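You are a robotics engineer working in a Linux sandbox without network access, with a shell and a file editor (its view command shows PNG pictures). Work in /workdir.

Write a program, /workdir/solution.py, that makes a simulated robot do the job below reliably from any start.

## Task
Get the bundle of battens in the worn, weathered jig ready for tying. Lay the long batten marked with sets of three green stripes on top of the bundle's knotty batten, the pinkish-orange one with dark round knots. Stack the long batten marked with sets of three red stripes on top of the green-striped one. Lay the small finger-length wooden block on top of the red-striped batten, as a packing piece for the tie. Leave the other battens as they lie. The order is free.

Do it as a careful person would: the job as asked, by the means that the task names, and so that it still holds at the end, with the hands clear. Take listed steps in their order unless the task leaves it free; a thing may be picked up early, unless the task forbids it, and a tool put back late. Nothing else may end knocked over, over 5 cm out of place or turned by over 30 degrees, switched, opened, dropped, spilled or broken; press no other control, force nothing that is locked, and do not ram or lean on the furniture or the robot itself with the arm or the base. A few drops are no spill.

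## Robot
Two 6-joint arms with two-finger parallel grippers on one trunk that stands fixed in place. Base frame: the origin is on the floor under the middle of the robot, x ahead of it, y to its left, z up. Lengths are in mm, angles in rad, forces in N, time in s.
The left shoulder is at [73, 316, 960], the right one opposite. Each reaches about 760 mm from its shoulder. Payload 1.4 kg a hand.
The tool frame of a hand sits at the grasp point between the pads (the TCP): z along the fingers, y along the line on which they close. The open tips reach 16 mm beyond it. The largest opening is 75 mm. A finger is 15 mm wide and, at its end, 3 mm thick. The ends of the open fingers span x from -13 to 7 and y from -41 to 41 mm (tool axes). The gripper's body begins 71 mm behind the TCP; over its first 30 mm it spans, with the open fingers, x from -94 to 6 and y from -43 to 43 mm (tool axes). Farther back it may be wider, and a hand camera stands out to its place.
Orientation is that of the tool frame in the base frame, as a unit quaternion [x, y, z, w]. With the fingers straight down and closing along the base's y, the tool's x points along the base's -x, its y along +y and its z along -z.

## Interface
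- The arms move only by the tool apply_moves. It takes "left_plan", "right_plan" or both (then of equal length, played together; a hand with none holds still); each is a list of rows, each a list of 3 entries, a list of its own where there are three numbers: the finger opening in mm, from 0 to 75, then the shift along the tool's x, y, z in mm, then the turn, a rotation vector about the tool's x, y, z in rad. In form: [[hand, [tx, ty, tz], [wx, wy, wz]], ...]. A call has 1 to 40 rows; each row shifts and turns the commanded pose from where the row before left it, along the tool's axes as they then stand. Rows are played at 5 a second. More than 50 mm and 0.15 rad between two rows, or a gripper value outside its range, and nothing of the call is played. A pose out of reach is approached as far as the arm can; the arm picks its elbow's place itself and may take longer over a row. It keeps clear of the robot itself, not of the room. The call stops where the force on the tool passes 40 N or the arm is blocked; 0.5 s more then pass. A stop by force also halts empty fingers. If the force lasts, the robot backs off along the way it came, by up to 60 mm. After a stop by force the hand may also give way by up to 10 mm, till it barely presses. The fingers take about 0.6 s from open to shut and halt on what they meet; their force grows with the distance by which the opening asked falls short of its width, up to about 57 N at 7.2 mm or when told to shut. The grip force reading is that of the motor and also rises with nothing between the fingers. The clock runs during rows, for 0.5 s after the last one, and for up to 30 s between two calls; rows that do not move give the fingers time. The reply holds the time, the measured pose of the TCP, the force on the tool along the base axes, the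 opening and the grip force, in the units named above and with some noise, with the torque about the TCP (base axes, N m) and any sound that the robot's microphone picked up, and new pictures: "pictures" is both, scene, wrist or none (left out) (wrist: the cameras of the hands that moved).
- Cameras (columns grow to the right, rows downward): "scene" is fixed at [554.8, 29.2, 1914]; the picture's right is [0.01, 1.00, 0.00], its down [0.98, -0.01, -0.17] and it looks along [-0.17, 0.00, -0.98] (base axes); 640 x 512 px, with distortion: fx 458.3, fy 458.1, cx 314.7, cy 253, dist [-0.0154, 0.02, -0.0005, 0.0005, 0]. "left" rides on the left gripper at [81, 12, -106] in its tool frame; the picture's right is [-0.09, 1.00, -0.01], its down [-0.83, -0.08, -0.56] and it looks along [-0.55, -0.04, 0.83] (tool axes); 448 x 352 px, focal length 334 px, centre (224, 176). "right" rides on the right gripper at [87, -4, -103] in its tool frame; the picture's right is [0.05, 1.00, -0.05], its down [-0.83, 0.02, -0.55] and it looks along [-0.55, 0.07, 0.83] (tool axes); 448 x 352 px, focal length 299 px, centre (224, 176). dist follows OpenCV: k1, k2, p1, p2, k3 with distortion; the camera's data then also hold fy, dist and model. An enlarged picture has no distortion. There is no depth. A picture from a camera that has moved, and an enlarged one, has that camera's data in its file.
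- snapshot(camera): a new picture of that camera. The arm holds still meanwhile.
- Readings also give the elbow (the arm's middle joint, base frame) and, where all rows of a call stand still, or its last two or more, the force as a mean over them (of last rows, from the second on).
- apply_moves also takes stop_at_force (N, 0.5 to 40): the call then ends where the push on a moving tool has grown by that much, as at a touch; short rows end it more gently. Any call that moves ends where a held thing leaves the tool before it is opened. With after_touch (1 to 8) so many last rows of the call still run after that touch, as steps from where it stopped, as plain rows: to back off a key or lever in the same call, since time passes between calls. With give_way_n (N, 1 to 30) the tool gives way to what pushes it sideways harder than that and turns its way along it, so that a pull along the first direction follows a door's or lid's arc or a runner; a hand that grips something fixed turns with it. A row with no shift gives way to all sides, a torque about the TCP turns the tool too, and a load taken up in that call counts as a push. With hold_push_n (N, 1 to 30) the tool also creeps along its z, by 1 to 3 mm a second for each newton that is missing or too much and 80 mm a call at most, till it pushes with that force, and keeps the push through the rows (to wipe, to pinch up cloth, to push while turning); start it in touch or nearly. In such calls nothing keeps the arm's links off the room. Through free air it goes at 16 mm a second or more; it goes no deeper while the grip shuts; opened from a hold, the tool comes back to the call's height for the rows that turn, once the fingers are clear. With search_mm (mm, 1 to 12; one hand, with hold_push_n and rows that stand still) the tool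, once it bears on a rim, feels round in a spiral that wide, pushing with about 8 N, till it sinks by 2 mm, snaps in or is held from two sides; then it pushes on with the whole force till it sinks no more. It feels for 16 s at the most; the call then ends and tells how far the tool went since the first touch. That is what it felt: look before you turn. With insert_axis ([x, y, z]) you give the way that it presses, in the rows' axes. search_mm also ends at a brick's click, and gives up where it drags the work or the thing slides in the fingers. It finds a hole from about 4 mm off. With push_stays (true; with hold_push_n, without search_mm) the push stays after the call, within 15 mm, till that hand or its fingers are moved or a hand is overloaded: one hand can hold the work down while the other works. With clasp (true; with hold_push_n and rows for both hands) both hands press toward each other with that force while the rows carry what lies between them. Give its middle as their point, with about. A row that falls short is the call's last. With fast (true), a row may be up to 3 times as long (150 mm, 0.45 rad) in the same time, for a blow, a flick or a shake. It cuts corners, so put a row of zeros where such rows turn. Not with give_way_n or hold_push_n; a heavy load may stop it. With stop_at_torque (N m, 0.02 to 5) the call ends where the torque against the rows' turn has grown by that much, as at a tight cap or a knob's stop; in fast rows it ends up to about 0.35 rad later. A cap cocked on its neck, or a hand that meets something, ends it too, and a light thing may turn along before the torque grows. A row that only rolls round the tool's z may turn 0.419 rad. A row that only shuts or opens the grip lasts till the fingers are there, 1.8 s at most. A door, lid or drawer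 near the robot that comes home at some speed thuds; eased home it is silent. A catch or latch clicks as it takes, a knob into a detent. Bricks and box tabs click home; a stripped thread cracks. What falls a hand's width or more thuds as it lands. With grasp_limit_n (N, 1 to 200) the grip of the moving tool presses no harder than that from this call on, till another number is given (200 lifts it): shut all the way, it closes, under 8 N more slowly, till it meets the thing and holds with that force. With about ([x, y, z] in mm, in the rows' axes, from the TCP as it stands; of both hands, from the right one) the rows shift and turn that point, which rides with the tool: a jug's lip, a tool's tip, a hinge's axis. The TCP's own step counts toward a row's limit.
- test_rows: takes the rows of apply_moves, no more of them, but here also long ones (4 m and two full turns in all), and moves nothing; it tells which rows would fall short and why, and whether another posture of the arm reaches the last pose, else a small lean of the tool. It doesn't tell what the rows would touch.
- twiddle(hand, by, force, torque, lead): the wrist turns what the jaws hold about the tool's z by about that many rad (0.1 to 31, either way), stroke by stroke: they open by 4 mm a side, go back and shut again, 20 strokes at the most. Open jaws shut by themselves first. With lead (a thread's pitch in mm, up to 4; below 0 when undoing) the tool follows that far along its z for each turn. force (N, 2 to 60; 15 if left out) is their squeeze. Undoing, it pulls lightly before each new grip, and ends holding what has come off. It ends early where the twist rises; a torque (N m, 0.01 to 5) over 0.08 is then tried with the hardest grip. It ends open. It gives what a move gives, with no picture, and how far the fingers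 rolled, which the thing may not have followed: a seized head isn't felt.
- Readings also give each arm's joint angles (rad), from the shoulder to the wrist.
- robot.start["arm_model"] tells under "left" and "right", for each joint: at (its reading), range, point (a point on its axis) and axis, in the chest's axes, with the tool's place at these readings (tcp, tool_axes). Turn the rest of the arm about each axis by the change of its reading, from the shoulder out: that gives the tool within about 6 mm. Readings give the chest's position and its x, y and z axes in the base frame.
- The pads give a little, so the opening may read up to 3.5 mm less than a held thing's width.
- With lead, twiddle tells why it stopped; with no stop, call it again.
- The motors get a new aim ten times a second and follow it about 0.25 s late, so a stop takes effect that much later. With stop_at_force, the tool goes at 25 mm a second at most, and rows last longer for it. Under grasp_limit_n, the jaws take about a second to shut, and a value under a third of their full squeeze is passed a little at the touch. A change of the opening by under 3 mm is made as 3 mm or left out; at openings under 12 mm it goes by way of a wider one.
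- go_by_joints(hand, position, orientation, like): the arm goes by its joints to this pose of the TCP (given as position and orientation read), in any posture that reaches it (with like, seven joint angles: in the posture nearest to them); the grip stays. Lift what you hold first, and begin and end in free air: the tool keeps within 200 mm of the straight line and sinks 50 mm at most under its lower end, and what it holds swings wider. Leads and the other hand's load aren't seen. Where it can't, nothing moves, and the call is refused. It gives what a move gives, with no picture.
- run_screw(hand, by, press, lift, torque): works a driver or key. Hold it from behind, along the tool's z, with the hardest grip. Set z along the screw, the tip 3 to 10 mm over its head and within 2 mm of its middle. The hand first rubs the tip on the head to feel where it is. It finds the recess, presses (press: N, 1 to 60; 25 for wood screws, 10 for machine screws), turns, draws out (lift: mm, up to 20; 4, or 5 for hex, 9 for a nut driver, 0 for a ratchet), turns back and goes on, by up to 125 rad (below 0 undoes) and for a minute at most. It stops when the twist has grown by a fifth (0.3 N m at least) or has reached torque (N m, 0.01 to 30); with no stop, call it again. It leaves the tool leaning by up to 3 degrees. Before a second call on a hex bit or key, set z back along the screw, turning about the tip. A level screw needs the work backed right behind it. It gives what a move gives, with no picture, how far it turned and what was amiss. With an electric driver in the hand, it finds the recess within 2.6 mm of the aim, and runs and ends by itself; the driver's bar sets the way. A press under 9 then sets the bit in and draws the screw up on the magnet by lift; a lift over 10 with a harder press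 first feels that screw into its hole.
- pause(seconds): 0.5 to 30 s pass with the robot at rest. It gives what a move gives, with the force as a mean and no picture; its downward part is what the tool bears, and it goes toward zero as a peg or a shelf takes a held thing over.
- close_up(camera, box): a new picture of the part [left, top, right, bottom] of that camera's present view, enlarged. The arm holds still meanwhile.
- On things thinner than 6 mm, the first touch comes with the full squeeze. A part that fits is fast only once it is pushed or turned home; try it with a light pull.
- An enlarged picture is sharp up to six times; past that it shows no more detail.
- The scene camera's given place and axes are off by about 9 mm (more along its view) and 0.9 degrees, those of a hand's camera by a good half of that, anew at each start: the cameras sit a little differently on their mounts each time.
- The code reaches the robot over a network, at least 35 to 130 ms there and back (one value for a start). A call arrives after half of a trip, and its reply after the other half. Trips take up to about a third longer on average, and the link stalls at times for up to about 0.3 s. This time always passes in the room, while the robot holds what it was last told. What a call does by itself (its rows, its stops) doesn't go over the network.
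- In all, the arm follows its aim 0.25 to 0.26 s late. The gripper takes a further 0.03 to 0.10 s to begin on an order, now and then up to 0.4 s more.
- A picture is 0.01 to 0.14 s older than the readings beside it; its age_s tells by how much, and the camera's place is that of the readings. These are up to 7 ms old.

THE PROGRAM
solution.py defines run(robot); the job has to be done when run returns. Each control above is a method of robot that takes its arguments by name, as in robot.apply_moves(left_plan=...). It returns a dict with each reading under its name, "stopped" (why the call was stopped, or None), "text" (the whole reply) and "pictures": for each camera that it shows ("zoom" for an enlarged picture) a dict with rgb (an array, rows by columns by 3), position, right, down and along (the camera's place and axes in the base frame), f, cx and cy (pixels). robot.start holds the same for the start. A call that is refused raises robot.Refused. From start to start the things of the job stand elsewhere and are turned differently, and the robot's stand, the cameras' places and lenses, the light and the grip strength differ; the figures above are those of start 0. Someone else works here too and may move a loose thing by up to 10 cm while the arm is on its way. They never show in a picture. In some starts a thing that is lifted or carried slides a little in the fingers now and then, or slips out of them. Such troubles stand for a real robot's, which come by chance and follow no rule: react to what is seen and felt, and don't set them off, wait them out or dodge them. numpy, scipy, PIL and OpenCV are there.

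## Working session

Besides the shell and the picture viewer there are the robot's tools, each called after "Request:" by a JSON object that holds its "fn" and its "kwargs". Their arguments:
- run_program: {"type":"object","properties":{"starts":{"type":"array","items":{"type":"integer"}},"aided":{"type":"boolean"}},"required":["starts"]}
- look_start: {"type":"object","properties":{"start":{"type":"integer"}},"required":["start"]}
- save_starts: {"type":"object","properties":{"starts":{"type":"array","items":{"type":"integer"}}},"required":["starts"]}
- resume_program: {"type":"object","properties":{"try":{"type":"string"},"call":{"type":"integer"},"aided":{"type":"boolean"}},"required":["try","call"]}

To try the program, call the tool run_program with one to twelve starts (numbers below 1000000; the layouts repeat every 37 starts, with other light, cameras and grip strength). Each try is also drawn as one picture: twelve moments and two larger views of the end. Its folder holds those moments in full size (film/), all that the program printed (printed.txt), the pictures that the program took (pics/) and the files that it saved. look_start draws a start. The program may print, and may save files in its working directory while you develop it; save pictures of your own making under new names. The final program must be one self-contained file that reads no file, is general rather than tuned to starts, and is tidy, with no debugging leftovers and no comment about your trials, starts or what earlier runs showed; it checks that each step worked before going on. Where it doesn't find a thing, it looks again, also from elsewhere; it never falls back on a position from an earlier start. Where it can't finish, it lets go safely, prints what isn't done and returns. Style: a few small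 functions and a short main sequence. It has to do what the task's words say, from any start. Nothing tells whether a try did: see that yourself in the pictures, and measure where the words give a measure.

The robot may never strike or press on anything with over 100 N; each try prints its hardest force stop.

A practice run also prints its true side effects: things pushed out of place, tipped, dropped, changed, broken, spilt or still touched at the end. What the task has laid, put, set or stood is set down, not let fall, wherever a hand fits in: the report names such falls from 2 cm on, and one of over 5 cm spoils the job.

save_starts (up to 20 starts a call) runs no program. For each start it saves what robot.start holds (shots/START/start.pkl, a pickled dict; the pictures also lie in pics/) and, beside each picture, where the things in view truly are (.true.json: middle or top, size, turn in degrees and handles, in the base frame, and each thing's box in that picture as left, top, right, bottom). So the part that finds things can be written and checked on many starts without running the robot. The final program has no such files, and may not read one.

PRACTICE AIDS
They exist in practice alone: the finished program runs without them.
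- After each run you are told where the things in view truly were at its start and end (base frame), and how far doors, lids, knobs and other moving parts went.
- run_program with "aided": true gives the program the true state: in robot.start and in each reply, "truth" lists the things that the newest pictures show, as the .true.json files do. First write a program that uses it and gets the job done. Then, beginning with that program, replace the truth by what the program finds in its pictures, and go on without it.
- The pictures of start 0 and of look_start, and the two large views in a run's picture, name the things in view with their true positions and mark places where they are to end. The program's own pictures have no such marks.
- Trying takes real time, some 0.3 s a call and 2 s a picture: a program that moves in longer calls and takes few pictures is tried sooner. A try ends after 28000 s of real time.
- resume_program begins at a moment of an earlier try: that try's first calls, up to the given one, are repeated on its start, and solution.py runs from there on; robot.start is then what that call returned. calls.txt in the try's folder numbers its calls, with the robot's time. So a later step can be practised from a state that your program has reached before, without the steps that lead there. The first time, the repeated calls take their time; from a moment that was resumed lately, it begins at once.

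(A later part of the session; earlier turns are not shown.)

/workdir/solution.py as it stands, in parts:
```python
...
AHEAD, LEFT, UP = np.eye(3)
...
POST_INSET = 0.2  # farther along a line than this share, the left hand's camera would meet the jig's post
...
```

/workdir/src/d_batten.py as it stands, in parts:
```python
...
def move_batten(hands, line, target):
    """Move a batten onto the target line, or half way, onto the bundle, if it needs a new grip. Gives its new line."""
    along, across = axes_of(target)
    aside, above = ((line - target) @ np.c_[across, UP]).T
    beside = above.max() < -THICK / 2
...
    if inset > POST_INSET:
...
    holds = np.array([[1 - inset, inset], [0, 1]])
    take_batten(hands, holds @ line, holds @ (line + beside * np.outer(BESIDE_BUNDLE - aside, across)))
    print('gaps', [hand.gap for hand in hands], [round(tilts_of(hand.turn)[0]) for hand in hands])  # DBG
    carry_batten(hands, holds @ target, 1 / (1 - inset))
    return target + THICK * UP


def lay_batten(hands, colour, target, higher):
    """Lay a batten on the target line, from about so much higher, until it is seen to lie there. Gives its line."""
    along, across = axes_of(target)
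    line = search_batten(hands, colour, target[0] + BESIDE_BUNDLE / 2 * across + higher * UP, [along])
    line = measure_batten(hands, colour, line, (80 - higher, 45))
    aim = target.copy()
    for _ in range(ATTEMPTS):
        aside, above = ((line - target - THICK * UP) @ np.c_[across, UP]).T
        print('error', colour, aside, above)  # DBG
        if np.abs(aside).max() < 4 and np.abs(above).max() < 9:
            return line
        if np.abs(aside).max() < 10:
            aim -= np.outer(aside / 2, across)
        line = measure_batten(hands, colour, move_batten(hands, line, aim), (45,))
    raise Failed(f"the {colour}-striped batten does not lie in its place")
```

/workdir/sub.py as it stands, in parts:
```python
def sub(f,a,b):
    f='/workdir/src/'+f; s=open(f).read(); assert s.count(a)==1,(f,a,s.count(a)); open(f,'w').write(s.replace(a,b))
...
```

Request:
{"fn": "run_program", "kwargs": {"starts": [63,100,137,322,359,362]}}

```text
start 63: the program ran to its end; ended at 572 s after 354 calls; force stops 0; side effects: none; picture: runs/064_start63/film.png
truly, at the start (base frame, mm): green-marked batten middle [711.0, 297.0, 882.0], turned -128.0 degrees; knotty batten middle [649.0, 330.0, 860.0], turned -129.0 degrees; red-marked batten middle [752.0, 254.0, 838.0], turned -128.0 degrees; short batten end middle [379.0, -367.0, 778.0], turned -35.0 degrees; wooden batten middle [651.0, 333.0, 838.0], turned -129.0 degrees; wooden batten middle [677.0, 312.0, 860.0], turned -129.0 degrees; wooden batten middle [698.0, 286.0, 838.0], turned -129.0 degrees; wooden batten middle [709.0, 300.0, 860.0], turned -129.0 degrees
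truly, at the end (base frame, mm): green-marked batten middle [660.0, 345.0, 882.0], turned -129.0 degrees; knotty batten middle [649.0, 330.0, 860.0], turned -129.0 degrees; red-marked batten middle [661.0, 344.0, 904.0], turned -129.0 degrees; short batten end middle [670.0, 342.0, 926.0], turned -131.0 degrees

start 100: the program ran to its end; ended at 473 s after 285 calls; force stops 0; side effects: none; picture: runs/064_start100/film.png
truly, at the start (base frame, mm): green-marked batten middle [711.0, 298.0, 884.0], turned -128.0 degrees; knotty batten middle [649.0, 330.0, 862.0], turned -129.0 degrees; red-marked batten middle [752.0, 254.0, 840.0], turned -128.0 degrees; short batten end middle [379.0, -367.0, 780.0], turned -35.0 degrees; wooden batten middle [651.0, 333.0, 840.0], turned -129.0 degrees; wooden batten middle [677.0, 312.0, 862.0], turned -129.0 degrees; wooden batten middle [698.0, 286.0, 840.0], turned -129.0 degrees; wooden batten middle [709.0, 301.0, 862.0], turned -129.0 degrees
truly, at the end (base frame, mm): green-marked batten middle [657.0, 343.0, 884.0], turned -129.0 degrees; knotty batten middle [647.0, 331.0, 862.0], turned -129.0 degrees; red-marked batten middle [656.0, 344.0, 906.0], turned -129.0 degrees; short batten end middle [648.0, 341.0, 928.0], turned -128.0 degrees

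start 137: the program ran to its end; ended at 538 s after 318 calls; force stops 0; side effects: none; picture: runs/064_start137/film.png
truly, at the start (base frame, mm): green-marked batten middle [711.0, 298.0, 881.0], turned -128.0 degrees; knotty batten middle [649.0, 330.0, 859.0], turned -129.0 degrees; red-marked batten middle [752.0, 254.0, 837.0], turned -128.0 degrees; short batten end middle [379.0, -367.0, 777.0], turned -35.0 degrees; wooden batten middle [651.0, 333.0, 837.0], turned -129.0 degrees; wooden batten middle [677.0, 312.0, 859.0], turned -129.0 degrees; wooden batten middle [698.0, 286.0, 837.0], turned -129.0 degrees; wooden batten middle [709.0, 301.0, 859.0], turned -129.0 degrees
truly, at the end (base frame, mm): green-marked batten middle [658.0, 341.0, 881.0], turned -129.0 degrees; knotty batten middle [648.0, 330.0, 859.0], turned -129.0 degrees; red-marked batten middle [658.0, 341.0, 903.0], turned -129.0 degrees; short batten end middle [651.0, 345.0, 925.0], turned -132.0 degrees

start 322: the program ran to its end; ended at 506 s after 293 calls; force stops 0; side effects: none; picture: runs/064_start322/film.png
truly, at the start (base frame, mm): green-marked batten middle [711.0, 298.0, 881.0], turned -128.0 degrees; knotty batten middle [649.0, 330.0, 859.0], turned -129.0 degrees; red-marked batten middle [752.0, 254.0, 837.0], turned -128.0 degrees; short batten end middle [379.0, -367.0, 777.0], turned -35.0 degrees; wooden batten middle [651.0, 333.0, 837.0], turned -129.0 degrees; wooden batten middle [677.0, 312.0, 859.0], turned -129.0 degrees; wooden batten middle [675.0, 309.0, 837.0], turned -129.0 degrees; wooden batten middle [698.0, 286.0, 837.0], turned -129.0 degrees; wooden batten middle [709.0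, 301.0, 859.0], turned -129.0 degrees
truly, at the end (base frame, mm): green-marked batten middle [655.0, 343.0, 881.0], turned -129.0 degrees; knotty batten middle [648.0, 330.0, 859.0], turned -129.0 degrees; red-marked batten middle [654.0, 339.0, 903.0], turned -129.0 degrees; short batten end middle [650.0, 343.0, 925.0], turned -130.0 degrees

start 359: the program ran to its end; ended at 561 s after 339 calls; force stops 1, the hardest at 40 N; side effects: none; picture: runs/064_start359/film.png
truly, at the start (base frame, mm): green-marked batten middle [711.0, 298.0, 881.0], turned -128.0 degrees; knotty batten middle [649.0, 330.0, 859.0], turned -129.0 degrees; red-marked batten middle [752.0, 254.0, 837.0], turned -128.0 degrees; short batten end middle [379.0, -367.0, 777.0], turned -35.0 degrees; wooden batten middle [651.0, 333.0, 837.0], turned -129.0 degrees; wooden batten middle [677.0, 312.0, 859.0], turned -129.0 degrees; wooden batten middle [675.0, 309.0, 837.0], turned -129.0 degrees; wooden batten middle [698.0, 286.0, 837.0], turned -129.0 degrees; wooden batten middle [709.0, 301.0, 859.0], turned -129.0 degrees
truly, at the end (base frame, mm): green-marked batten middle [662.0, 343.0, 881.0], turned -129.0 degrees; knotty batten middle [649.0, 330.0, 859.0], turned -129.0 degrees; red-marked batten middle [655.0, 344.0, 903.0], turned -129.0 degrees; short batten end middle [649.0, 350.0, 925.0], turned -129.0 degrees

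start 362: the program ran to its end; ended at 388 s after 260 calls; force stops 0; side effects: none; picture: runs/064_start362/film.png
truly, at the start (base frame, mm): green-marked batten middle [603.0, 353.0, 881.0], turned -92.0 degrees; knotty batten middle [534.0, 343.0, 859.0], turned -93.0 degrees; red-marked batten middle [663.0, 342.0, 837.0], turned -92.0 degrees; short batten end middle [604.0, -336.0, 777.0], turned -129.0 degrees; wooden batten middle [534.0, 347.0, 837.0], turned -93.0 degrees; wooden batten middle [567.0, 345.0, 859.0], turned -93.0 degrees; wooden batten middle [567.0, 342.0, 837.0], turned -93.0 degrees; wooden batten middle [600.0, 355.0, 859.0], turned -93.0 degrees; wooden batten middle [600.0, 336.0, 837.0], turned -93.0 degrees
truly, at the end (base frame, mm): green-marked batten middle [534.0, 357.0, 881.0], turned -93.0 degrees; knotty batten middle [534.0, 343.0, 859.0], turned -93.0 degrees; red-marked batten middle [534.0, 355.0, 903.0], turned -93.0 degrees; short batten end middle [510.0, -166.0, 925.0], turned -94.0 degrees
```

```bash
cd /workdir && cp -r src src_064 && for s in 63 100 137 322 359 362; do echo == $s; grep -E '^error|^lay_|^place_|^gap|^lags' runs/064_start$s/log.txt | sed 's/error //; s/lay_batten: //' | cut -c1-40 | tr '\n' ';' | tr -s ' '; echo; done; grep -B5 "^stopped" runs/064_start359/log.txt | sed 's/ r\[[^]]*\]//g; s/  mv //; s/shift<home_in<//; s/ (the readings.*measured one//' | tr -s ' ' | cut -c1-250; python - <<'E'
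from PIL import Image
o=Image.new('RGB',(1500,800))
for i,s in enumerate((63,100,137,322,359,362)):
    im=Image.open(f'/workdir/runs/064_start{s}/film.png').convert('RGB').crop((70,600,570,1000))
    import glob
    im=Image.open(sorted(glob.glob(f'/workdir/runs/064_start{s}/film/*'))[-1]).convert('RGB').crop((70,0,570,400))
    o.paste(im,(500*(i%3),400*(i//3)))
o.save('/workdir/pics/o.png')
E
```

```text
== 63
green [68.7 74.6] [1.1 0.3];lags 20 [ 2.7 -1.9];gaps [35.1, 34.3] [21, 18];green [ 0.2 -1.1] [-0.5 0.7];red [128.5 135.3] [-64.3 -67. ];lags 16 [-3.8 -1.5];a hand is held up;red [133.5 148.3] [-64.7 -67. ];lags 20 [3.1 4.8];gaps [33.7, 33.5] [22, 19];a hand is held up;red [51.4 59.2] [-20.6 -22.4];gaps [33.7, 33.6] [18, 18];red [ 2.9 -1.4] [ 0.1 -0.4];gap 31.4;gap 30.9;
== 100
green [68.9 73.9] [1.4 0.6];lags 20 [-0.4 0.1];gaps [31.8, 31.9] [23, 18];green [-1.2 -3.5] [-0.7 0.2];red [129.6 138.1] [-65.1 -67. ];lags 18 [-3.3 2.3];gaps [33.3, 33.2] [21, 18];red [48.7 54.7] [-22.5 -22.7];gaps [33.3, 33.5] [20, 19];red [-1.7 -3.3] [-0.8 -0.8];gap 31.4;gap 31.4;
== 137
green [72.9 73.4] [ 0.2 -0.1];lags 20 [ 0.8 -1. ];gaps [32.0, 32.0] [23, 20];green [-0.1 -2.1] [0.3 0.7];red [128.6 136.6] [-65.6 -67.3];lags 18 [-2. 1.2];a hand is held up;red [135.6 153.7] [-64.8 -67.1];lags 22 [0.3 7.7];gaps [33.0, 32.3] [23, 19];red [49.9 57. ] [-22.6 -22.3];gaps [33.0, 32.7] [18, 18];red [-0.5 0.5] [-1.2 -0.1];gap 31.4;gap 31.0;
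== 322
green [67.7 74.6] [0.7 0.4];lags 20 [ 0.4 -1.7];gaps [31.8, 31.8] [21, 18];green [-3.5 -1.6] [-0.1 0.8];red [131.9 136.4] [-65.3 -67.4];lags 18 [-3.6 -1.6];gaps [31.8, 31.8] [21, 18];red [53. 58.1] [-22.4 -22.7];gaps [31.8, 31.8] [16, 15];red [ 0.2 -0.9] [-0.4 -0.5];gap 31.1;gap 31.1;
== 359
green [74.2 75. ] [-0.4 0.1];lags 22 [ 0.5 -0.8];gaps [31.8, 31.8] [23, 20];green [-3.5 -1.5] [0.2 0.5];red [131.9 136. ] [-65.5 -67.1];lags 16 [ 0.2 -0.8];gaps [33.3, 33.4] [21, 19];a move was stopped: stopped in row 2 (le;red [50.5 55.1] [-23.2 -23. ];gaps [32.9, 32.4] [17, 16];red [-0.6 -4.5] [-1.2 -0.3];gaps [31.9, 31.8] [8, 8];red [-1.1 -5.2] [-1.7 -0.6];gaps [31.9, 31.8] [8, 8];red [-1.9 -3.6] [-1.5 -0.2];gap 31.1;gap 31.1;
== 362
green [67.6 71.1] [ 0. -0.7];gaps [31.9, 32.1] [14, 15];green [-0.6 -2.5] [-2.9 0.3];red [127.1 133.8] [-61.4 -66.9];lags 24 [-7.6 -2.8];a hand is held up;red [145.7 147.1] [-62.2 -67.2];lags 28 [11.2 2.9];gaps [38.1, 37.8] [29, 24];red [0.1 0.1] [-0.3 -0.8];gap 31.3;
settle | l [561. 158. 884.] e[0.7 1.9 7.9] t[ -1. -2. -12.] ln-6 g31.6 | r [354. -87. 886.] e[0.8 1.1 1.4] t[ 4. 1. -1.] ln-6 g31.7
settle | l [561. 158. 884.] e[0.5 1.8 7.5] t[ -2. -3. -15.] ln-6 g31.6 | r [354. -87. 886.] e[0.7 1.1 1.3] t[ 3. -0. -2.] ln-6 g31.7
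settle | l [561. 158. 884.] e[0.5 1.6 7.6] t[ -2. -4. -15.] ln-6 g31.6 | r [354. -87. 886.] e[0.7 1. 1.3] t[ 3. -1. -3.] ln-6 g31.7
shift<set_down<carry_batten | l [561. 158. 877.] e[ 0.8 1.2 11.8] t[ -2. -4. -15.] ln-6 g31.6 | r [354. -87. 879.] e[1.5 0.7 7.9] t[ 3. -1. -3.] ln-6 g31.7
left hand out of reach, approached as far as the arm can: row 1 (row 1: the arm can't take that pose from this posture; short by 0.0 mm and 0.052 rad)shift<set_down<carry_batten | l [561. 158. 877.] e[ 0.9 3. 13.6] t[ -2. -4. -15.] ln-6 g45.6 | r [35
stopped in row 2 (left hand): the force on the tool passed its limit at 40 Nreach<carry_batten<move_batten | l [552. 154. 910.] e[ 9.5 5. -34.5] t[0. 0. 0.] ln-6 g45.6 | r [345. -92. 913.] e[ 9. 3.2 -33.3] t[0. 0. 0.] ln-6 g45.7
```

View /workdir/pics/o.png

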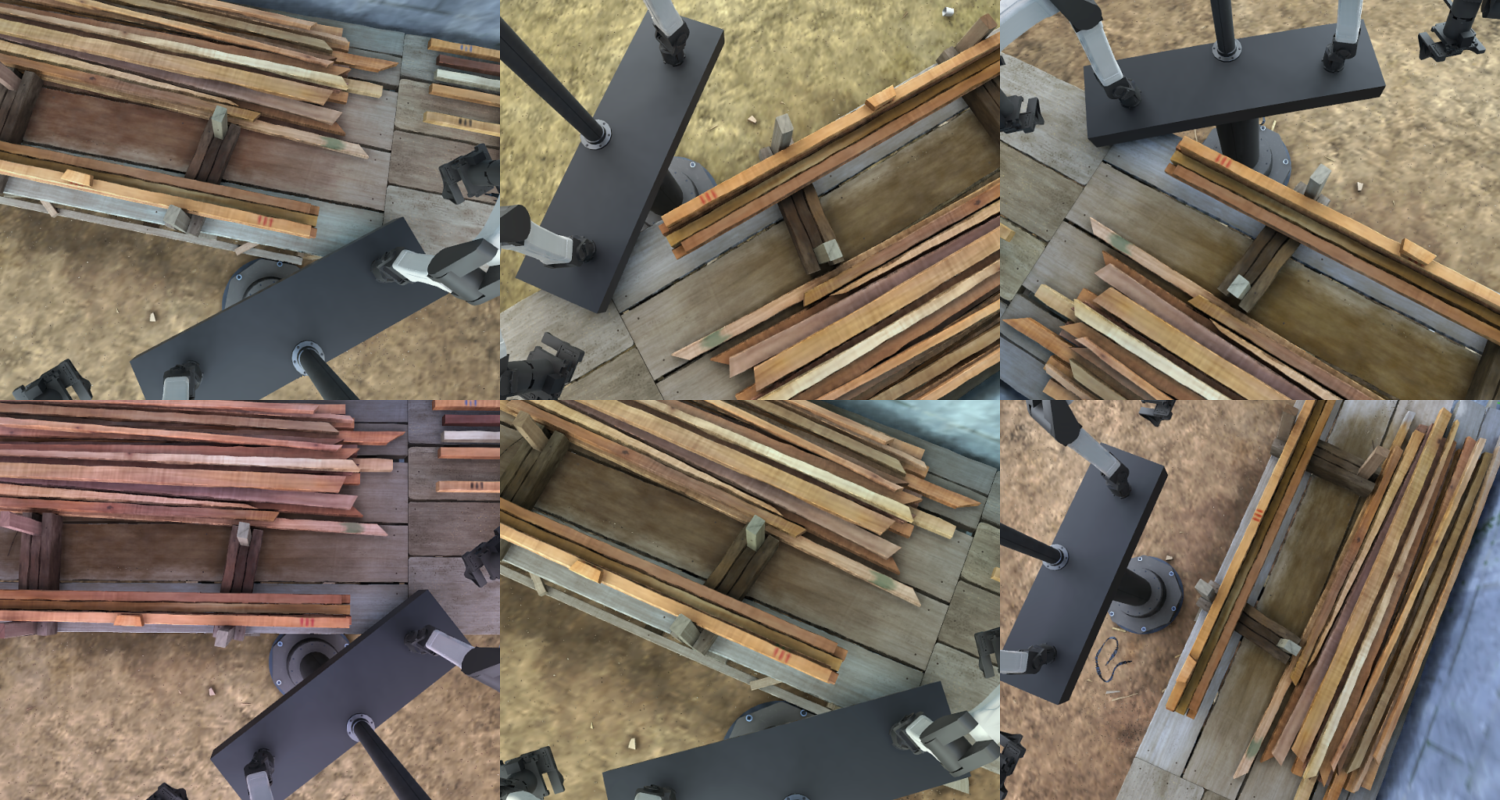

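```bash
cd /workdir && for f in runs/05[1-9]_start*/log.txt; do l=$(grep -B40 -m1 '^lags' $f | grep -E '^error|^lags' | tail -2 | cut -c1-26 | tr '\n' ' '); [ -n "$l" ] && echo "$(echo $f | sed 's/runs.//; s/.log.txt//') $l"; done | sort -t t -k3 -n -u | tr -s ' ' | head -40
```

```text
056_start40 error red [139.4 130.8] [- lags 26 [7. 2.7] 
059_start51 error red [145. 172.] [-65 lags 22 [ 0.6 14.1] 
059_start125 error red [145.4 175. ] [- lags 22 [ 2.6 14.9] 
052_start354 error red [174.1 208.9] [- lags 42.0 [ 8.5 14.8] 
055_start362 error red [140.5 144.6] [- lags 26 [8.1 4.6] 
055_start366 error red [170.2 183.7] [- lags 20 [12.9 11.5] 
052_start368 error red [199.5 158.2] [- lags 30.000000000000004 [1 
056_start373 error red [138.8 131.8] [- lags 14 [-1.3 0.7] 
059_start384 error red [146.2 177.2] [- lags 22 [ 2.1 15.3] 
052_start391 error red [173.2 207.6] [- lags 42.0 [ 8.8 14.6] 
052_start401 error red [172.3 199. ] [- lags 34.0 [13.7 19.5] 
052_start405 error red [198. 157.7] [- lags 29.999999999999996 [2 
052_start428 error red [176.8 205.1] [- lags 42.000000000000014 [1 
053_start442 error red [196.9 158.4] [- lags 30 [26.2 8.9] 
```

Request:
{"fn": "run_program", "kwargs": {"starts": [40,354,368,373,401,428,442,366]}}

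```text
start 40: the program ran to its end; ended at 295 s after 193 calls; force stops 0; side effects: none; picture: runs/065_start40/film.png
truly, at the start (base frame, mm): green-marked batten middle [616.0, 349.0, 886.0], turned -93.0 degrees; knotty batten middle [547.0, 339.0, 864.0], turned -93.0 degrees; red-marked batten middle [685.0, 354.0, 842.0], turned -94.0 degrees; short batten end middle [591.0, -581.0, 782.0], turned -101.0 degrees; wooden batten middle [547.0, 343.0, 842.0], turned -93.0 degrees; wooden batten middle [580.0, 341.0, 864.0], turned -93.0 degrees; wooden batten middle [580.0, 338.0, 842.0], turned -93.0 degrees; wooden batten middle [613.0, 351.0, 864.0], turned -93.0 degrees; wooden batten middle [612.0, 332.0, 842.0], turned -93.0 degrees
truly, at the end (base frame, mm): green-marked batten middle [549.0, 353.0, 886.0], turned -93.0 degrees; knotty batten middle [547.0, 339.0, 864.0], turned -93.0 degrees; red-marked batten middle [549.0, 349.0, 908.0], turned -93.0 degrees; short batten end middle [517.0, -175.0, 930.0], turned 86.0 degrees; wooden batten middle [547.0, 343.0, 842.0], turned -93.0 degrees

start 354: the program ran to its end; ended at 384 s after 242 calls; force stops 0; side effects: none; picture: runs/065_start354/film.png
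truly, at the start (base frame, mm): green-marked batten middle [525.0, 460.0, 889.0], turned -87.0 degrees; knotty batten middle [457.0, 444.0, 867.0], turned -88.0 degrees; red-marked batten middle [632.0, 495.0, 845.0], turned -84.0 degrees; short batten end middle [542.0, -304.0, 785.0], turned 55.0 degrees; wooden batten middle [457.0, 448.0, 845.0], turned -88.0 degrees; wooden batten middle [490.0, 449.0, 867.0], turned -88.0 degrees; wooden batten middle [522.0, 461.0, 867.0], turned -88.0 degrees; wooden batten middle [523.0, 443.0, 845.0], turned -88.0 degrees
truly, at the end (base frame, mm): green-marked batten middle [458.0, 457.0, 889.0], turned -88.0 degrees; knotty batten middle [457.0, 444.0, 867.0], turned -88.0 degrees; red-marked batten middle [460.0, 453.0, 911.0], turned -88.0 degrees; short batten end middle [462.0, 453.0, 933.0], turned -89.0 degrees; wooden batten middle [457.0, 448.0, 845.0], turned -88.0 degrees; wooden batten middle [489.0, 449.0, 867.0], turned -88.0 degrees; wooden batten middle [490.0, 445.0, 845.0], turned -88.0 degrees; wooden batten middle [520.0, 461.0, 867.0], turned -88.0 degrees; wooden batten middle [522.0, 443.0, 845.0], turned -88.0 degrees

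start 368: the program ran to its end; ended at 419 s after 269 calls; force stops 0; side effects: none; picture: runs/065_start368/film.png
truly, at the start (base frame, mm): green-marked batten middle [565.0, 368.0, 884.0], turned -96.0 degrees; knotty batten middle [495.0, 362.0, 862.0], turned -97.0 degrees; red-marked batten middle [697.0, 378.0, 840.0], turned -101.0 degrees; short batten end middle [418.0, -215.0, 780.0], turned 42.0 degrees; wooden batten middle [496.0, 366.0, 840.0], turned -97.0 degrees; wooden batten middle [528.0, 362.0, 862.0], turned -97.0 degrees; wooden batten middle [528.0, 359.0, 840.0], turned -97.0 degrees; wooden batten middle [562.0, 370.0, 862.0], turned -97.0 degrees; wooden batten middle [560.0, 351.0, 840.0], turned -97.0 degrees
truly, at the end (base frame, mm): green-marked batten middle [498.0, 377.0, 884.0], turned -96.0 degrees; knotty batten middle [495.0, 362.0, 862.0], turned -97.0 degrees; red-marked batten middle [497.0, 375.0, 906.0], turned -97.0 degrees; short batten end middle [497.0, 378.0, 928.0], turned -96.0 degrees; wooden batten middle [496.0, 366.0, 840.0], turned -97.0 degrees; wooden batten middle [528.0, 362.0, 862.0], turned -97.0 degrees; wooden batten middle [528.0, 359.0, 840.0], turned -97.0 degrees; wooden batten middle [562.0, 370.0, 862.0], turned -97.0 degrees

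start 373: the program ran to its end; ended at 374 s after 246 calls; force stops 0; side effects: none; picture: runs/065_start373/film.png
truly, at the start (base frame, mm): green-marked batten middle [566.0, 352.0, 876.0], turned -93.0 degrees; knotty batten middle [497.0, 342.0, 854.0], turned -93.0 degrees; red-marked batten middle [635.0, 356.0, 832.0], turned -94.0 degrees; short batten end middle [541.0, -578.0, 772.0], turned -101.0 degrees; wooden batten middle [497.0, 346.0, 832.0], turned -93.0 degrees; wooden batten middle [530.0, 344.0, 854.0], turned -93.0 degrees; wooden batten middle [563.0, 353.0, 854.0], turned -93.0 degrees; wooden batten middle [562.0, 335.0, 832.0], turned -93.0 degrees
truly, at the end (base frame, mm): green-marked batten middle [499.0, 356.0, 876.0], turned -93.0 degrees; knotty batten middle [497.0, 342.0, 854.0], turned -93.0 degrees; red-marked batten middle [500.0, 354.0, 898.0], turned -93.0 degrees; short batten end middle [500.0, 352.0, 920.0], turned -94.0 degrees; wooden batten middle [497.0, 346.0, 832.0], turned -93.0 degrees; wooden batten middle [530.0, 344.0, 854.0], turned -93.0 degrees; wooden batten middle [530.0, 340.0, 832.0], turned -93.0 degrees; wooden batten middle [563.0, 353.0, 854.0], turned -93.0 degrees

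start 401: the program ran to its end; ended at 450 s after 266 calls; force stops 0; side effects: none; picture: runs/065_start401/film.png
truly, at the start (base frame, mm): green-marked batten middle [471.0, 453.0, 882.0], turned -85.0 degrees; knotty batten middle [404.0, 434.0, 860.0], turned -85.0 degrees; red-marked batten middle [569.0, 537.0, 838.0], turned -82.0 degrees; short batten end middle [533.0, -157.0, 778.0], turned -49.0 degrees; wooden batten middle [404.0, 438.0, 838.0], turned -85.0 degrees; wooden batten middle [437.0, 440.0, 860.0], turned -85.0 degrees; wooden batten middle [468.0, 454.0, 860.0], turned -85.0 degrees; wooden batten middle [470.0, 436.0, 838.0], turned -85.0 degrees
truly, at the end (base frame, mm): green-marked batten middle [406.0, 445.0, 882.0], turned -86.0 degrees; knotty batten middle [404.0, 434.0, 860.0], turned -85.0 degrees; red-marked batten middle [403.0, 439.0, 904.0], turned -85.0 degrees; short batten end middle [405.0, 441.0, 926.0], turned 94.0 degrees; wooden batten middle [404.0, 438.0, 838.0], turned -85.0 degrees; wooden batten middle [436.0, 440.0, 860.0], turned -85.0 degrees; wooden batten middle [437.0, 437.0, 838.0], turned -85.0 degrees; wooden batten middle [474.0, 456.0, 860.0], turned -85.0 degrees; wooden batten middle [477.0, 438.0, 838.0], turned -84.0 degrees

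start 428: the program ran to its end; ended at 361 s after 227 calls; force stops 0; side effects: none; picture: runs/065_start428/film.png
truly, at the start (base frame, mm): green-marked batten middle [525.0, 460.0, 880.0], turned -87.0 degrees; knotty batten middle [457.0, 444.0, 858.0], turned -88.0 degrees; red-marked batten middle [632.0, 495.0, 836.0], turned -84.0 degrees; short batten end middle [542.0, -304.0, 776.0], turned 55.0 degrees; wooden batten middle [457.0, 448.0, 836.0], turned -88.0 degrees; wooden batten middle [490.0, 449.0, 858.0], turned -88.0 degrees; wooden batten middle [490.0, 445.0, 836.0], turned -88.0 degrees; wooden batten middle [522.0, 461.0, 858.0], turned -88.0 degrees; wooden batten middle [523.0, 443.0, 836.0], turned -88.0 degrees
truly, at the end (base frame, mm): green-marked batten middle [459.0, 461.0, 880.0], turned -88.0 degrees; knotty batten middle [457.0, 444.0, 858.0], turned -88.0 degrees; red-marked batten middle [458.0, 458.0, 902.0], turned -88.0 degrees; short batten end middle [457.0, 459.0, 924.0], turned -88.0 degrees; wooden batten middle [457.0, 448.0, 836.0], turned -88.0 degrees; wooden batten middle [488.0, 449.0, 858.0], turned -88.0 degrees; wooden batten middle [490.0, 445.0, 836.0], turned -88.0 degrees; wooden batten middle [520.0, 461.0, 858.0], turned -88.0 degrees; wooden batten middle [522.0, 443.0, 836.0], turned -88.0 degrees

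start 442: the program ran to its end; ended at 462 s after 275 calls; force stops 0; side effects: none; picture: runs/065_start442/film.png
truly, at the start (base frame, mm): green-marked batten middle [565.0, 368.0, 884.0], turned -96.0 degrees; knotty batten middle [495.0, 362.0, 862.0], turned -97.0 degrees; red-marked batten middle [697.0, 378.0, 840.0], turned -101.0 degrees; short batten end middle [418.0, -215.0, 780.0], turned 42.0 degrees; wooden batten middle [496.0, 366.0, 840.0], turned -97.0 degrees; wooden batten middle [528.0, 362.0, 862.0], turned -97.0 degrees; wooden batten middle [528.0, 359.0, 840.0], turned -97.0 degrees; wooden batten middle [562.0, 370.0, 862.0], turned -97.0 degrees; wooden batten middle [560.0, 351.0, 840.0], turned -97.0 degrees
truly, at the end (base frame, mm): green-marked batten middle [496.0, 376.0, 884.0], turned -97.0 degrees; knotty batten middle [495.0, 362.0, 862.0], turned -97.0 degrees; red-marked batten middle [494.0, 375.0, 906.0], turned -97.0 degrees; short batten end middle [496.0, 380.0, 928.0], turned -96.0 degrees; wooden batten middle [496.0, 366.0, 840.0], turned -97.0 degrees; wooden batten middle [528.0, 362.0, 862.0], turned -97.0 degrees; wooden batten middle [528.0, 359.0, 840.0], turned -97.0 degrees; wooden batten middle [561.0, 370.0, 862.0], turned -97.0 degrees

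start 366: the program ran to its end; ended at 368 s after 250 calls; force stops 0; side effects: none; picture: runs/065_start366/film.png
truly, at the start (base frame, mm): green-marked batten middle [507.0, 407.0, 882.0], turned -89.0 degrees; knotty batten middle [439.0, 393.0, 860.0], turned -89.0 degrees; red-marked batten middle [608.0, 403.0, 838.0], turned -87.0 degrees; short batten end middle [491.0, -417.0, 778.0], turned 121.0 degrees; wooden batten middle [439.0, 397.0, 838.0], turned -89.0 degrees; wooden batten middle [472.0, 397.0, 860.0], turned -89.0 degrees; wooden batten middle [472.0, 393.0, 838.0], turned -89.0 degrees; wooden batten middle [505.0, 409.0, 860.0], turned -89.0 degrees; wooden batten middle [505.0, 390.0, 838.0], turned -89.0 degrees
truly, at the end (base frame, mm): green-marked batten middle [440.0, 406.0, 882.0], turned -90.0 degrees; knotty batten middle [439.0, 393.0, 860.0], turned -89.0 degrees; red-marked batten middle [436.0, 402.0, 904.0], turned -90.0 degrees; short batten end middle [435.0, 404.0, 926.0], turned 88.0 degrees; wooden batten middle [439.0, 397.0, 838.0], turned -89.0 degrees; wooden batten middle [472.0, 397.0, 860.0], turned -89.0 degrees; wooden batten middle [472.0, 393.0, 838.0], turned -89.0 degrees; wooden batten middle [505.0, 409.0, 860.0], turned -89.0 degrees; wooden batten middle [505.0, 390.0, 838.0], turned -89.0 degrees
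```

```bash
cd /workdir && cat > ed.py <<'E'
from sub import *
sub('d_batten.py','''    inset = np.clip(-along @ AHEAD - 0.25, 0, 0.4 if beside else POST_INSET)  # if it slants away, hold it nearer
''','''    slant = -along @ AHEAD  # the more the batten slants away from the left hand, the farther along that takes it
    inset = np.clip(slant - 0.25, 0, 0.4 if beside else POST_INSET)
''')
sub('d_batten.py','"""Lay a batten on the target line, from about so much higher, until it is seen to lie there. Gives its line."""','"""Seek a batten so much higher than the target line, and move it until it is seen to lie on it. Gives its line."""')
E
python ed.py && ./build.sh final && rm -rf src_066 && cp -r src src_066 && awk 'length>120' solution.py; grep -nE "DBG|open\(|pickle|truth|print\(" solution.py; python -m pyflakes solution.py 2>&1 | head; sed -n '/^def take_batten/,/^def carry_batten/p;/^def move_batten/,/^# ---.*block/p' solution.py
```

```text
1010 solution.py
978:            print("The block lies near the red-striped batten's end, where the left hand cannot take it on.")
992:            print(f"{step.__name__}: {mishap}")
1008:        print("Not done:", "; ".join(undone))
python3.13: No module named pyflakes
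def take_batten(hands, line, handier):
    """Grip a batten. Fingers that lack room, or lean so far that they could roll it over, first slide it aside."""
    _, across = axes_of(line)
    straddle(hands, line, deep=False)
    settle(hands, 1.5)
    lean = straddle(hands, line, deep=True)
    if home_in(hands, 2) > 7 or lean > SQUARE_LEAN + 1:
        for hand in hands:
            hand.trim = hand.trim.clip(-5, 5)
        deeper = ((line - handier) @ across).clip(-8, 10)  # pulling fingers ride up; pushing ones must spare the bundle
        straddle(hands, handier - np.outer(deeper, UP), deep=True)
        lags = np.array([hand.tip - hand.goal[0] for hand in hands]) @ across
        straddle(hands, handier + np.outer(lags + 4, across), deep=True)
        settle(hands, 2)
    grip(hands)


def carry_batten(hands, target, leverage):
def move_batten(hands, line, target):
    """Move a batten onto the target line, or half way, onto the bundle, if it needs a new grip. Gives its new line."""
    along, across = axes_of(target)
    aside, above = ((line - target) @ np.c_[across, UP]).T
    beside = above.max() < -THICK / 2
    slant = -along @ AHEAD  # the more the batten slants away from the left hand, the farther along that takes it
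    inset = np.clip(slant - 0.25, 0, 0.4 if beside else POST_INSET)
    if inset > POST_INSET:
        target = target + 1.75 * WIDTH * across + (above.mean() + THICK) * UP
    holds = np.array([[1 - inset, inset], [0, 1]])
    take_batten(hands, holds @ line, holds @ (line + beside * np.outer(BESIDE_BUNDLE - aside, across)))
    carry_batten(hands, holds @ target, 1 / (1 - inset))
    return target + THICK * UP


def lay_batten(hands, colour, target, higher):
    """Seek a batten so much higher than the target line, and move it until it is seen to lie on it. Gives its line."""
    along, across = axes_of(target)
    line = search_batten(hands, colour, target[0] + BESIDE_BUNDLE / 2 * across + higher * UP, [along])
    line = measure_batten(hands, colour, line, (80 - higher, 45))
    aim = target.copy()
    for _ in range(ATTEMPTS):
        aside, above = ((line - target - THICK * UP) @ np.c_[across, UP]).T
        if np.abs(aside).max() < 4 and np.abs(above).max() < 9:
            return line
        if np.abs(aside).max() < 10:
            aim -= np.outer(aside / 2, across)
        line = measure_batten(hands, colour, move_batten(hands, line, aim), (45,))
    raise Failed(f"the {colour}-striped batten does not lie in its place")


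# ---------------------------------------------------------------- block
```

Request:
{"fn": "run_program", "kwargs": {"starts": [387,388,389,390,392,393,394,395,396,397,398,433]}}

```text
start 387: the program ran to its end; ended at 341 s after 217 calls; force stops 0; side effects: none; picture: runs/066_start387/film.png
truly, at the start (base frame, mm): green-marked batten middle [518.0, 443.0, 878.0], turned -92.0 degrees; knotty batten middle [449.0, 433.0, 856.0], turned -93.0 degrees; red-marked batten middle [578.0, 432.0, 834.0], turned -92.0 degrees; short batten end middle [511.0, -320.0, 774.0], turned 91.0 degrees; wooden batten middle [449.0, 437.0, 834.0], turned -93.0 degrees; wooden batten middle [482.0, 435.0, 856.0], turned -93.0 degrees; wooden batten middle [482.0, 432.0, 834.0], turned -93.0 degrees; wooden batten middle [515.0, 445.0, 856.0], turned -93.0 degrees; wooden batten middle [514.0, 426.0, 834.0], turned -93.0 degrees
truly, at the end (base frame, mm): green-marked batten middle [451.0, 445.0, 878.0], turned -93.0 degrees; knotty batten middle [449.0, 433.0, 856.0], turned -93.0 degrees; red-marked batten middle [450.0, 443.0, 900.0], turned -93.0 degrees; short batten end middle [452.0, 449.0, 922.0], turned -94.0 degrees; wooden batten middle [449.0, 437.0, 834.0], turned -93.0 degrees; wooden batten middle [482.0, 435.0, 856.0], turned -93.0 degrees; wooden batten middle [482.0, 432.0, 834.0], turned -93.0 degrees; wooden batten middle [515.0, 445.0, 856.0], turned -93.0 degrees; wooden batten middle [514.0, 426.0, 834.0], turned -93.0 degrees

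start 388: the program ran to its end; ended at 395 s after 245 calls; force stops 0; side effects: none; picture: runs/066_start388/film.png
truly, at the start (base frame, mm): green-marked batten middle [539.0, 417.0, 886.0], turned -90.0 degrees; knotty batten middle [471.0, 404.0, 864.0], turned -91.0 degrees; red-marked batten middle [630.0, 445.0, 842.0], turned -90.0 degrees; short batten end middle [426.0, -171.0, 782.0], turned -130.0 degrees; wooden batten middle [471.0, 408.0, 842.0], turned -91.0 degrees; wooden batten middle [503.0, 407.0, 864.0], turned -91.0 degrees; wooden batten middle [503.0, 404.0, 842.0], turned -91.0 degrees; wooden batten middle [536.0, 418.0, 864.0], turned -91.0 degrees; wooden batten middle [536.0, 400.0, 842.0], turned -91.0 degrees
truly, at the end (base frame, mm): green-marked batten middle [470.0, 418.0, 886.0], turned -91.0 degrees; knotty batten middle [471.0, 404.0, 864.0], turned -91.0 degrees; red-marked batten middle [469.0, 413.0, 908.0], turned -91.0 degrees; short batten end middle [469.0, 407.0, 930.0], turned 89.0 degrees; wooden batten middle [471.0, 408.0, 842.0], turned -91.0 degrees; wooden batten middle [503.0, 407.0, 864.0], turned -91.0 degrees; wooden batten middle [503.0, 404.0, 842.0], turned -91.0 degrees; wooden batten middle [536.0, 418.0, 864.0], turned -91.0 degrees; wooden batten middle [536.0, 400.0, 842.0], turned -91.0 degrees

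start 389: the program ran to its end; ended at 325 s after 222 calls; force stops 0; side effects: none; picture: runs/066_start389/film.png
truly, at the start (base frame, mm): green-marked batten middle [429.0, 463.0, 879.0], turned -83.0 degrees; knotty batten middle [363.0, 442.0, 857.0], turned -84.0 degrees; red-marked batten middle [490.0, 461.0, 835.0], turned -83.0 degrees; short batten end middle [471.0, -318.0, 775.0], turned -3.0 degrees; wooden batten middle [362.0, 446.0, 835.0], turned -84.0 degrees; wooden batten middle [395.0, 449.0, 857.0], turned -84.0 degrees; wooden batten middle [395.0, 446.0, 835.0], turned -84.0 degrees; wooden batten middle [426.0, 464.0, 857.0], turned -84.0 degrees; wooden batten middle [428.0, 446.0, 835.0], turned -84.0 degrees
truly, at the end (base frame, mm): green-marked batten middle [363.0, 455.0, 879.0], turned -84.0 degrees; knotty batten middle [363.0, 442.0, 857.0], turned -84.0 degrees; red-marked batten middle [363.0, 452.0, 901.0], turned -85.0 degrees; short batten end middle [361.0, 451.0, 923.0], turned -86.0 degrees; wooden batten middle [362.0, 446.0, 835.0], turned -84.0 degrees; wooden batten middle [395.0, 449.0, 857.0], turned -84.0 degrees; wooden batten middle [395.0, 446.0, 835.0], turned -84.0 degrees; wooden batten middle [426.0, 464.0, 857.0], turned -84.0 degrees; wooden batten middle [428.0, 446.0, 835.0], turned -84.0 degrees

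start 390: the program ran to its end; ended at 345 s after 221 calls; force stops 0; side effects: none; picture: runs/066_start390/film.png
truly, at the start (base frame, mm): green-marked batten middle [476.0, 456.0, 882.0], turned -86.0 degrees; knotty batten middle [409.0, 439.0, 860.0], turned -87.0 degrees; red-marked batten middle [537.0, 451.0, 838.0], turned -86.0 degrees; short batten end middle [473.0, -396.0, 778.0], turned 70.0 degrees; wooden batten middle [408.0, 443.0, 838.0], turned -87.0 degrees; wooden batten middle [441.0, 444.0, 860.0], turned -87.0 degrees; wooden batten middle [441.0, 441.0, 838.0], turned -87.0 degrees; wooden batten middle [473.0, 457.0, 860.0], turned -87.0 degrees; wooden batten middle [474.0, 439.0, 838.0], turned -87.0 degrees
truly, at the end (base frame, mm): green-marked batten middle [409.0, 454.0, 882.0], turned -87.0 degrees; knotty batten middle [409.0, 439.0, 860.0], turned -87.0 degrees; red-marked batten middle [407.0, 451.0, 904.0], turned -87.0 degrees; short batten end middle [411.0, 454.0, 926.0], turned 94.0 degrees; wooden batten middle [408.0, 443.0, 838.0], turned -87.0 degrees; wooden batten middle [441.0, 444.0, 860.0], turned -87.0 degrees; wooden batten middle [441.0, 441.0, 838.0], turned -87.0 degrees; wooden batten middle [473.0, 457.0, 860.0], turned -87.0 degrees; wooden batten middle [474.0, 439.0, 838.0], turned -87.0 degrees

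start 392: the program ran to its end; ended at 403 s after 240 calls; force stops 0; side effects: none; picture: runs/066_start392/film.png
truly, at the start (base frame, mm): green-marked batten middle [550.0, 382.0, 876.0], turned -91.0 degrees; knotty batten middle [482.0, 370.0, 854.0], turned -92.0 degrees; red-marked batten middle [622.0, 292.0, 832.0], turned -91.0 degrees; short batten end middle [427.0, -240.0, 772.0], turned 96.0 degrees; wooden batten middle [482.0, 374.0, 832.0], turned -92.0 degrees; wooden batten middle [515.0, 373.0, 854.0], turned -92.0 degrees; wooden batten middle [515.0, 369.0, 832.0], turned -92.0 degrees; wooden batten middle [548.0, 383.0, 854.0], turned -92.0 degrees; wooden batten middle [547.0, 365.0, 832.0], turned -92.0 degrees
truly, at the end (base frame, mm): green-marked batten middle [483.0, 386.0, 876.0], turned -91.0 degrees; knotty batten middle [482.0, 370.0, 854.0], turned -92.0 degrees; red-marked batten middle [481.0, 384.0, 898.0], turned -91.0 degrees; short batten end middle [477.0, 385.0, 920.0], turned -92.0 degrees; wooden batten middle [482.0, 374.0, 832.0], turned -92.0 degrees; wooden batten middle [515.0, 373.0, 854.0], turned -92.0 degrees; wooden batten middle [548.0, 383.0, 854.0], turned -92.0 degrees

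start 393: the program ran to its end; ended at 364 s after 240 calls; force stops 0; side effects: none; picture: runs/066_start393/film.png
truly, at the start (base frame, mm): green-marked batten middle [476.0, 453.0, 882.0], turned -90.0 degrees; knotty batten middle [407.0, 439.0, 860.0], turned -90.0 degrees; red-marked batten middle [536.0, 445.0, 838.0], turned -90.0 degrees; short batten end middle [640.0, -441.0, 778.0], turned -167.0 degrees; wooden batten middle [407.0, 443.0, 838.0], turned -90.0 degrees; wooden batten middle [440.0, 443.0, 860.0], turned -90.0 degrees; wooden batten middle [440.0, 440.0, 838.0], turned -90.0 degrees; wooden batten middle [473.0, 454.0, 860.0], turned -90.0 degrees; wooden batten middle [473.0, 436.0, 838.0], turned -90.0 degrees
truly, at the end (base frame, mm): green-marked batten middle [410.0, 452.0, 882.0], turned -90.0 degrees; knotty batten middle [407.0, 439.0, 860.0], turned -90.0 degrees; red-marked batten middle [411.0, 452.0, 904.0], turned -90.0 degrees; short batten end middle [412.0, 452.0, 926.0], turned 90.0 degrees; wooden batten middle [407.0, 443.0, 838.0], turned -90.0 degrees; wooden batten middle [440.0, 443.0, 860.0], turned -90.0 degrees; wooden batten middle [440.0, 440.0, 838.0], turned -90.0 degrees; wooden batten middle [473.0, 454.0, 860.0], turned -90.0 degrees; wooden batten middle [473.0, 436.0, 838.0], turned -90.0 degrees

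start 394: the program ran to its end; ended at 316 s after 210 calls; force stops 0; side effects: none; picture: runs/066_start394/film.png
truly, at the start (base frame, mm): green-marked batten middle [482.0, 394.0, 875.0], turned -93.0 degrees; knotty batten middle [413.0, 385.0, 853.0], turned -94.0 degrees; red-marked batten middle [541.0, 382.0, 831.0], turned -93.0 degrees; short batten end middle [361.0, -654.0, 771.0], turned 123.0 degrees; wooden batten middle [413.0, 389.0, 831.0], turned -94.0 degrees; wooden batten middle [446.0, 387.0, 853.0], turned -94.0 degrees; wooden batten middle [479.0, 396.0, 853.0], turned -94.0 degrees; wooden batten middle [478.0, 377.0, 831.0], turned -94.0 degrees
truly, at the end (base frame, mm): green-marked batten middle [414.0, 400.0, 875.0], turned -94.0 degrees; knotty batten middle [413.0, 385.0, 853.0], turned -94.0 degrees; red-marked batten middle [414.0, 398.0, 897.0], turned -94.0 degrees; short batten end middle [416.0, 402.0, 919.0], turned 85.0 degrees; wooden batten middle [413.0, 389.0, 831.0], turned -94.0 degrees; wooden batten middle [446.0, 387.0, 853.0], turned -94.0 degrees; wooden batten middle [446.0, 383.0, 831.0], turned -94.0 degrees; wooden batten middle [479.0, 396.0, 853.0], turned -94.0 degrees; wooden batten middle [478.0, 377.0, 831.0], turned -94.0 degrees

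start 395: the program ran to its end; ended at 311 s after 207 calls; force stops 0; side effects: none; picture: runs/066_start395/film.png
truly, at the start (base frame, mm): green-marked batten middle [490.0, 360.0, 883.0], turned -96.0 degrees; knotty batten middle [420.0, 354.0, 861.0], turned -96.0 degrees; red-marked batten middle [549.0, 346.0, 839.0], turned -96.0 degrees; short batten end middle [332.0, -556.0, 779.0], turned 29.0 degrees; wooden batten middle [421.0, 358.0, 839.0], turned -96.0 degrees; wooden batten middle [453.0, 354.0, 861.0], turned -96.0 degrees; wooden batten middle [453.0, 351.0, 839.0], turned -96.0 degrees; wooden batten middle [487.0, 362.0, 861.0], turned -96.0 degrees; wooden batten middle [485.0, 343.0, 839.0], turned -96.0 degrees
truly, at the end (base frame, mm): green-marked batten middle [424.0, 368.0, 883.0], turned -96.0 degrees; knotty batten middle [420.0, 354.0, 861.0], turned -96.0 degrees; red-marked batten middle [421.0, 367.0, 905.0], turned -96.0 degrees; short batten end middle [422.0, 361.0, 927.0], turned 84.0 degrees; wooden batten middle [421.0, 358.0, 839.0], turned -96.0 degrees; wooden batten middle [453.0, 354.0, 861.0], turned -96.0 degrees; wooden batten middle [453.0, 351.0, 839.0], turned -96.0 degrees; wooden batten middle [487.0, 362.0, 861.0], turned -96.0 degrees; wooden batten middle [485.0, 343.0, 839.0], turned -96.0 degrees

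start 396: the program ran to its end; ended at 335 s after 216 calls; force stops 0; side effects: none; picture: runs/066_start396/film.png
truly, at the start (base frame, mm): green-marked batten middle [427.0, 427.0, 888.0], turned -83.0 degrees; knotty batten middle [360.0, 406.0, 866.0], turned -84.0 degrees; red-marked batten middle [487.0, 425.0, 844.0], turned -83.0 degrees; short batten end middle [662.0, -278.0, 784.0], turned 10.0 degrees; wooden batten middle [360.0, 410.0, 844.0], turned -84.0 degrees; wooden batten middle [392.0, 413.0, 866.0], turned -84.0 degrees; wooden batten middle [393.0, 410.0, 844.0], turned -84.0 degrees; wooden batten middle [424.0, 428.0, 866.0], turned -84.0 degrees; wooden batten middle [426.0, 409.0, 844.0], turned -84.0 degrees
truly, at the end (base frame, mm): green-marked batten middle [360.0, 421.0, 888.0], turned -84.0 degrees; knotty batten middle [360.0, 406.0, 866.0], turned -84.0 degrees; red-marked batten middle [355.0, 418.0, 910.0], turned -84.0 degrees; short batten end middle [356.0, 420.0, 932.0], turned -84.0 degrees; wooden batten middle [360.0, 410.0, 844.0], turned -84.0 degrees; wooden batten middle [392.0, 413.0, 866.0], turned -84.0 degrees; wooden batten middle [393.0, 410.0, 844.0], turned -84.0 degrees; wooden batten middle [423.0, 428.0, 866.0], turned -84.0 degrees; wooden batten middle [426.0, 409.0, 844.0], turned -84.0 degrees

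start 397: the program ran to its end; ended at 315 s after 212 calls; force stops 0; side effects: none; picture: runs/066_start397/film.png
truly, at the start (base frame, mm): green-marked batten middle [488.0, 441.0, 891.0], turned -91.0 degrees; knotty batten middle [419.0, 429.0, 869.0], turned -91.0 degrees; red-marked batten middle [537.0, 456.0, 847.0], turned -91.0 degrees; short batten end middle [489.0, -494.0, 787.0], turned -14.0 degrees; wooden batten middle [419.0, 433.0, 847.0], turned -91.0 degrees; wooden batten middle [452.0, 432.0, 869.0], turned -91.0 degrees; wooden batten middle [452.0, 429.0, 847.0], turned -91.0 degrees; wooden batten middle [485.0, 443.0, 869.0], turned -91.0 degrees; wooden batten middle [485.0, 424.0, 847.0], turned -91.0 degrees
truly, at the end (base frame, mm): green-marked batten middle [421.0, 443.0, 891.0], turned -92.0 degrees; knotty batten middle [419.0, 429.0, 869.0], turned -91.0 degrees; red-marked batten middle [423.0, 439.0, 913.0], turned -92.0 degrees; short batten end middle [425.0, 435.0, 935.0], turned -91.0 degrees; wooden batten middle [419.0, 433.0, 847.0], turned -91.0 degrees; wooden batten middle [452.0, 432.0, 869.0], turned -91.0 degrees; wooden batten middle [452.0, 429.0, 847.0], turned -91.0 degrees; wooden batten middle [484.0, 443.0, 869.0], turned -91.0 degrees; wooden batten middle [485.0, 424.0, 847.0], turned -91.0 degrees

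start 398: the program ran to its end; ended at 364 s after 238 calls; force stops 0; side effects: none; picture: runs/066_start398/film.png
truly, at the start (base frame, mm): green-marked batten middle [487.0, 426.0, 880.0], turned -85.0 degrees; knotty batten middle [420.0, 407.0, 858.0], turned -86.0 degrees; red-marked batten middle [625.0, 359.0, 836.0], turned -87.0 degrees; short batten end middle [641.0, -288.0, 776.0], turned 179.0 degrees; wooden batten middle [420.0, 411.0, 836.0], turned -86.0 degrees; wooden batten middle [452.0, 414.0, 858.0], turned -86.0 degrees; wooden batten middle [453.0, 410.0, 836.0], turned -86.0 degrees; wooden batten middle [484.0, 428.0, 858.0], turned -86.0 degrees; wooden batten middle [486.0, 409.0, 836.0], turned -86.0 degrees
truly, at the end (base frame, mm): green-marked batten middle [423.0, 424.0, 880.0], turned -86.0 degrees; knotty batten middle [420.0, 408.0, 858.0], turned -86.0 degrees; red-marked batten middle [421.0, 421.0, 902.0], turned -86.0 degrees; short batten end middle [422.0, 407.0, 924.0], turned 97.0 degrees; wooden batten middle [420.0, 411.0, 836.0], turned -86.0 degrees; wooden batten middle [452.0, 414.0, 858.0], turned -86.0 degrees; wooden batten middle [453.0, 410.0, 836.0], turned -86.0 degrees; wooden batten middle [484.0, 428.0, 858.0], turned -86.0 degrees; wooden batten middle [486.0, 409.0, 836.0], turned -86.0 degrees

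start 433: the program ran to its end; ended at 14 s after 17 calls; force stops 0; side effects: batten was pushed out of place; picture: runs/066_start433/film.png
truly, at the start (base frame, mm): green-marked batten middle [544.0, 126.0, 899.0], turned -128.0 degrees; knotty batten middle [465.0, 146.0, 929.0], turned -127.0 degrees; red-marked batten middle [573.0, 89.0, 849.0], turned -127.0 degrees; short batten end middle [185.0, -532.0, 789.0], turned -35.0 degrees; wooden batten middle [480.0, 151.0, 892.0], turned -131.0 degrees; wooden batten middle [505.0, 154.0, 856.0], turned -127.0 degrees; wooden batten middle [512.0, 134.0, 878.0], turned -128.0 degrees; wooden batten middle [519.0, 113.0, 856.0], turned -127.0 degrees; wooden batten middle [546.0, 119.0, 878.0], turned -128.0 degrees
truly, at the end (base frame, mm): green-marked batten middle [587.0, 93.0, 871.0], turned -127.0 degrees; knotty batten middle [467.0, 140.0, 918.0], turned -127.0 degrees; red-marked batten middle [579.0, 84.0, 849.0], turned -127.0 degrees; short batten end middle [185.0, -532.0, 789.0], turned -35.0 degrees; wooden batten middle [479.0, 153.0, 886.0], turned -131.0 degrees; wooden batten middle [505.0, 155.0, 854.0], turned -127.0 degrees; wooden batten middle [517.0, 131.0, 880.0], turned -128.0 degrees; wooden batten middle [519.0, 113.0, 856.0], turned -127.0 degrees; wooden batten middle [561.0, 107.0, 854.0], turned -127.0 degrees
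survey: a move fell short
survey: a move fell short
survey: a move fell short
survey: a move fell short
survey: a move fell short
survey: a move fell short
Not done: green-striped batten on the knotty one; red-striped batten on the green one; block on the red one
park: a move fell short
park: a move fell short
park: a move fell short
park: a move fell short
park: a move fell short
park: a move fell short
```

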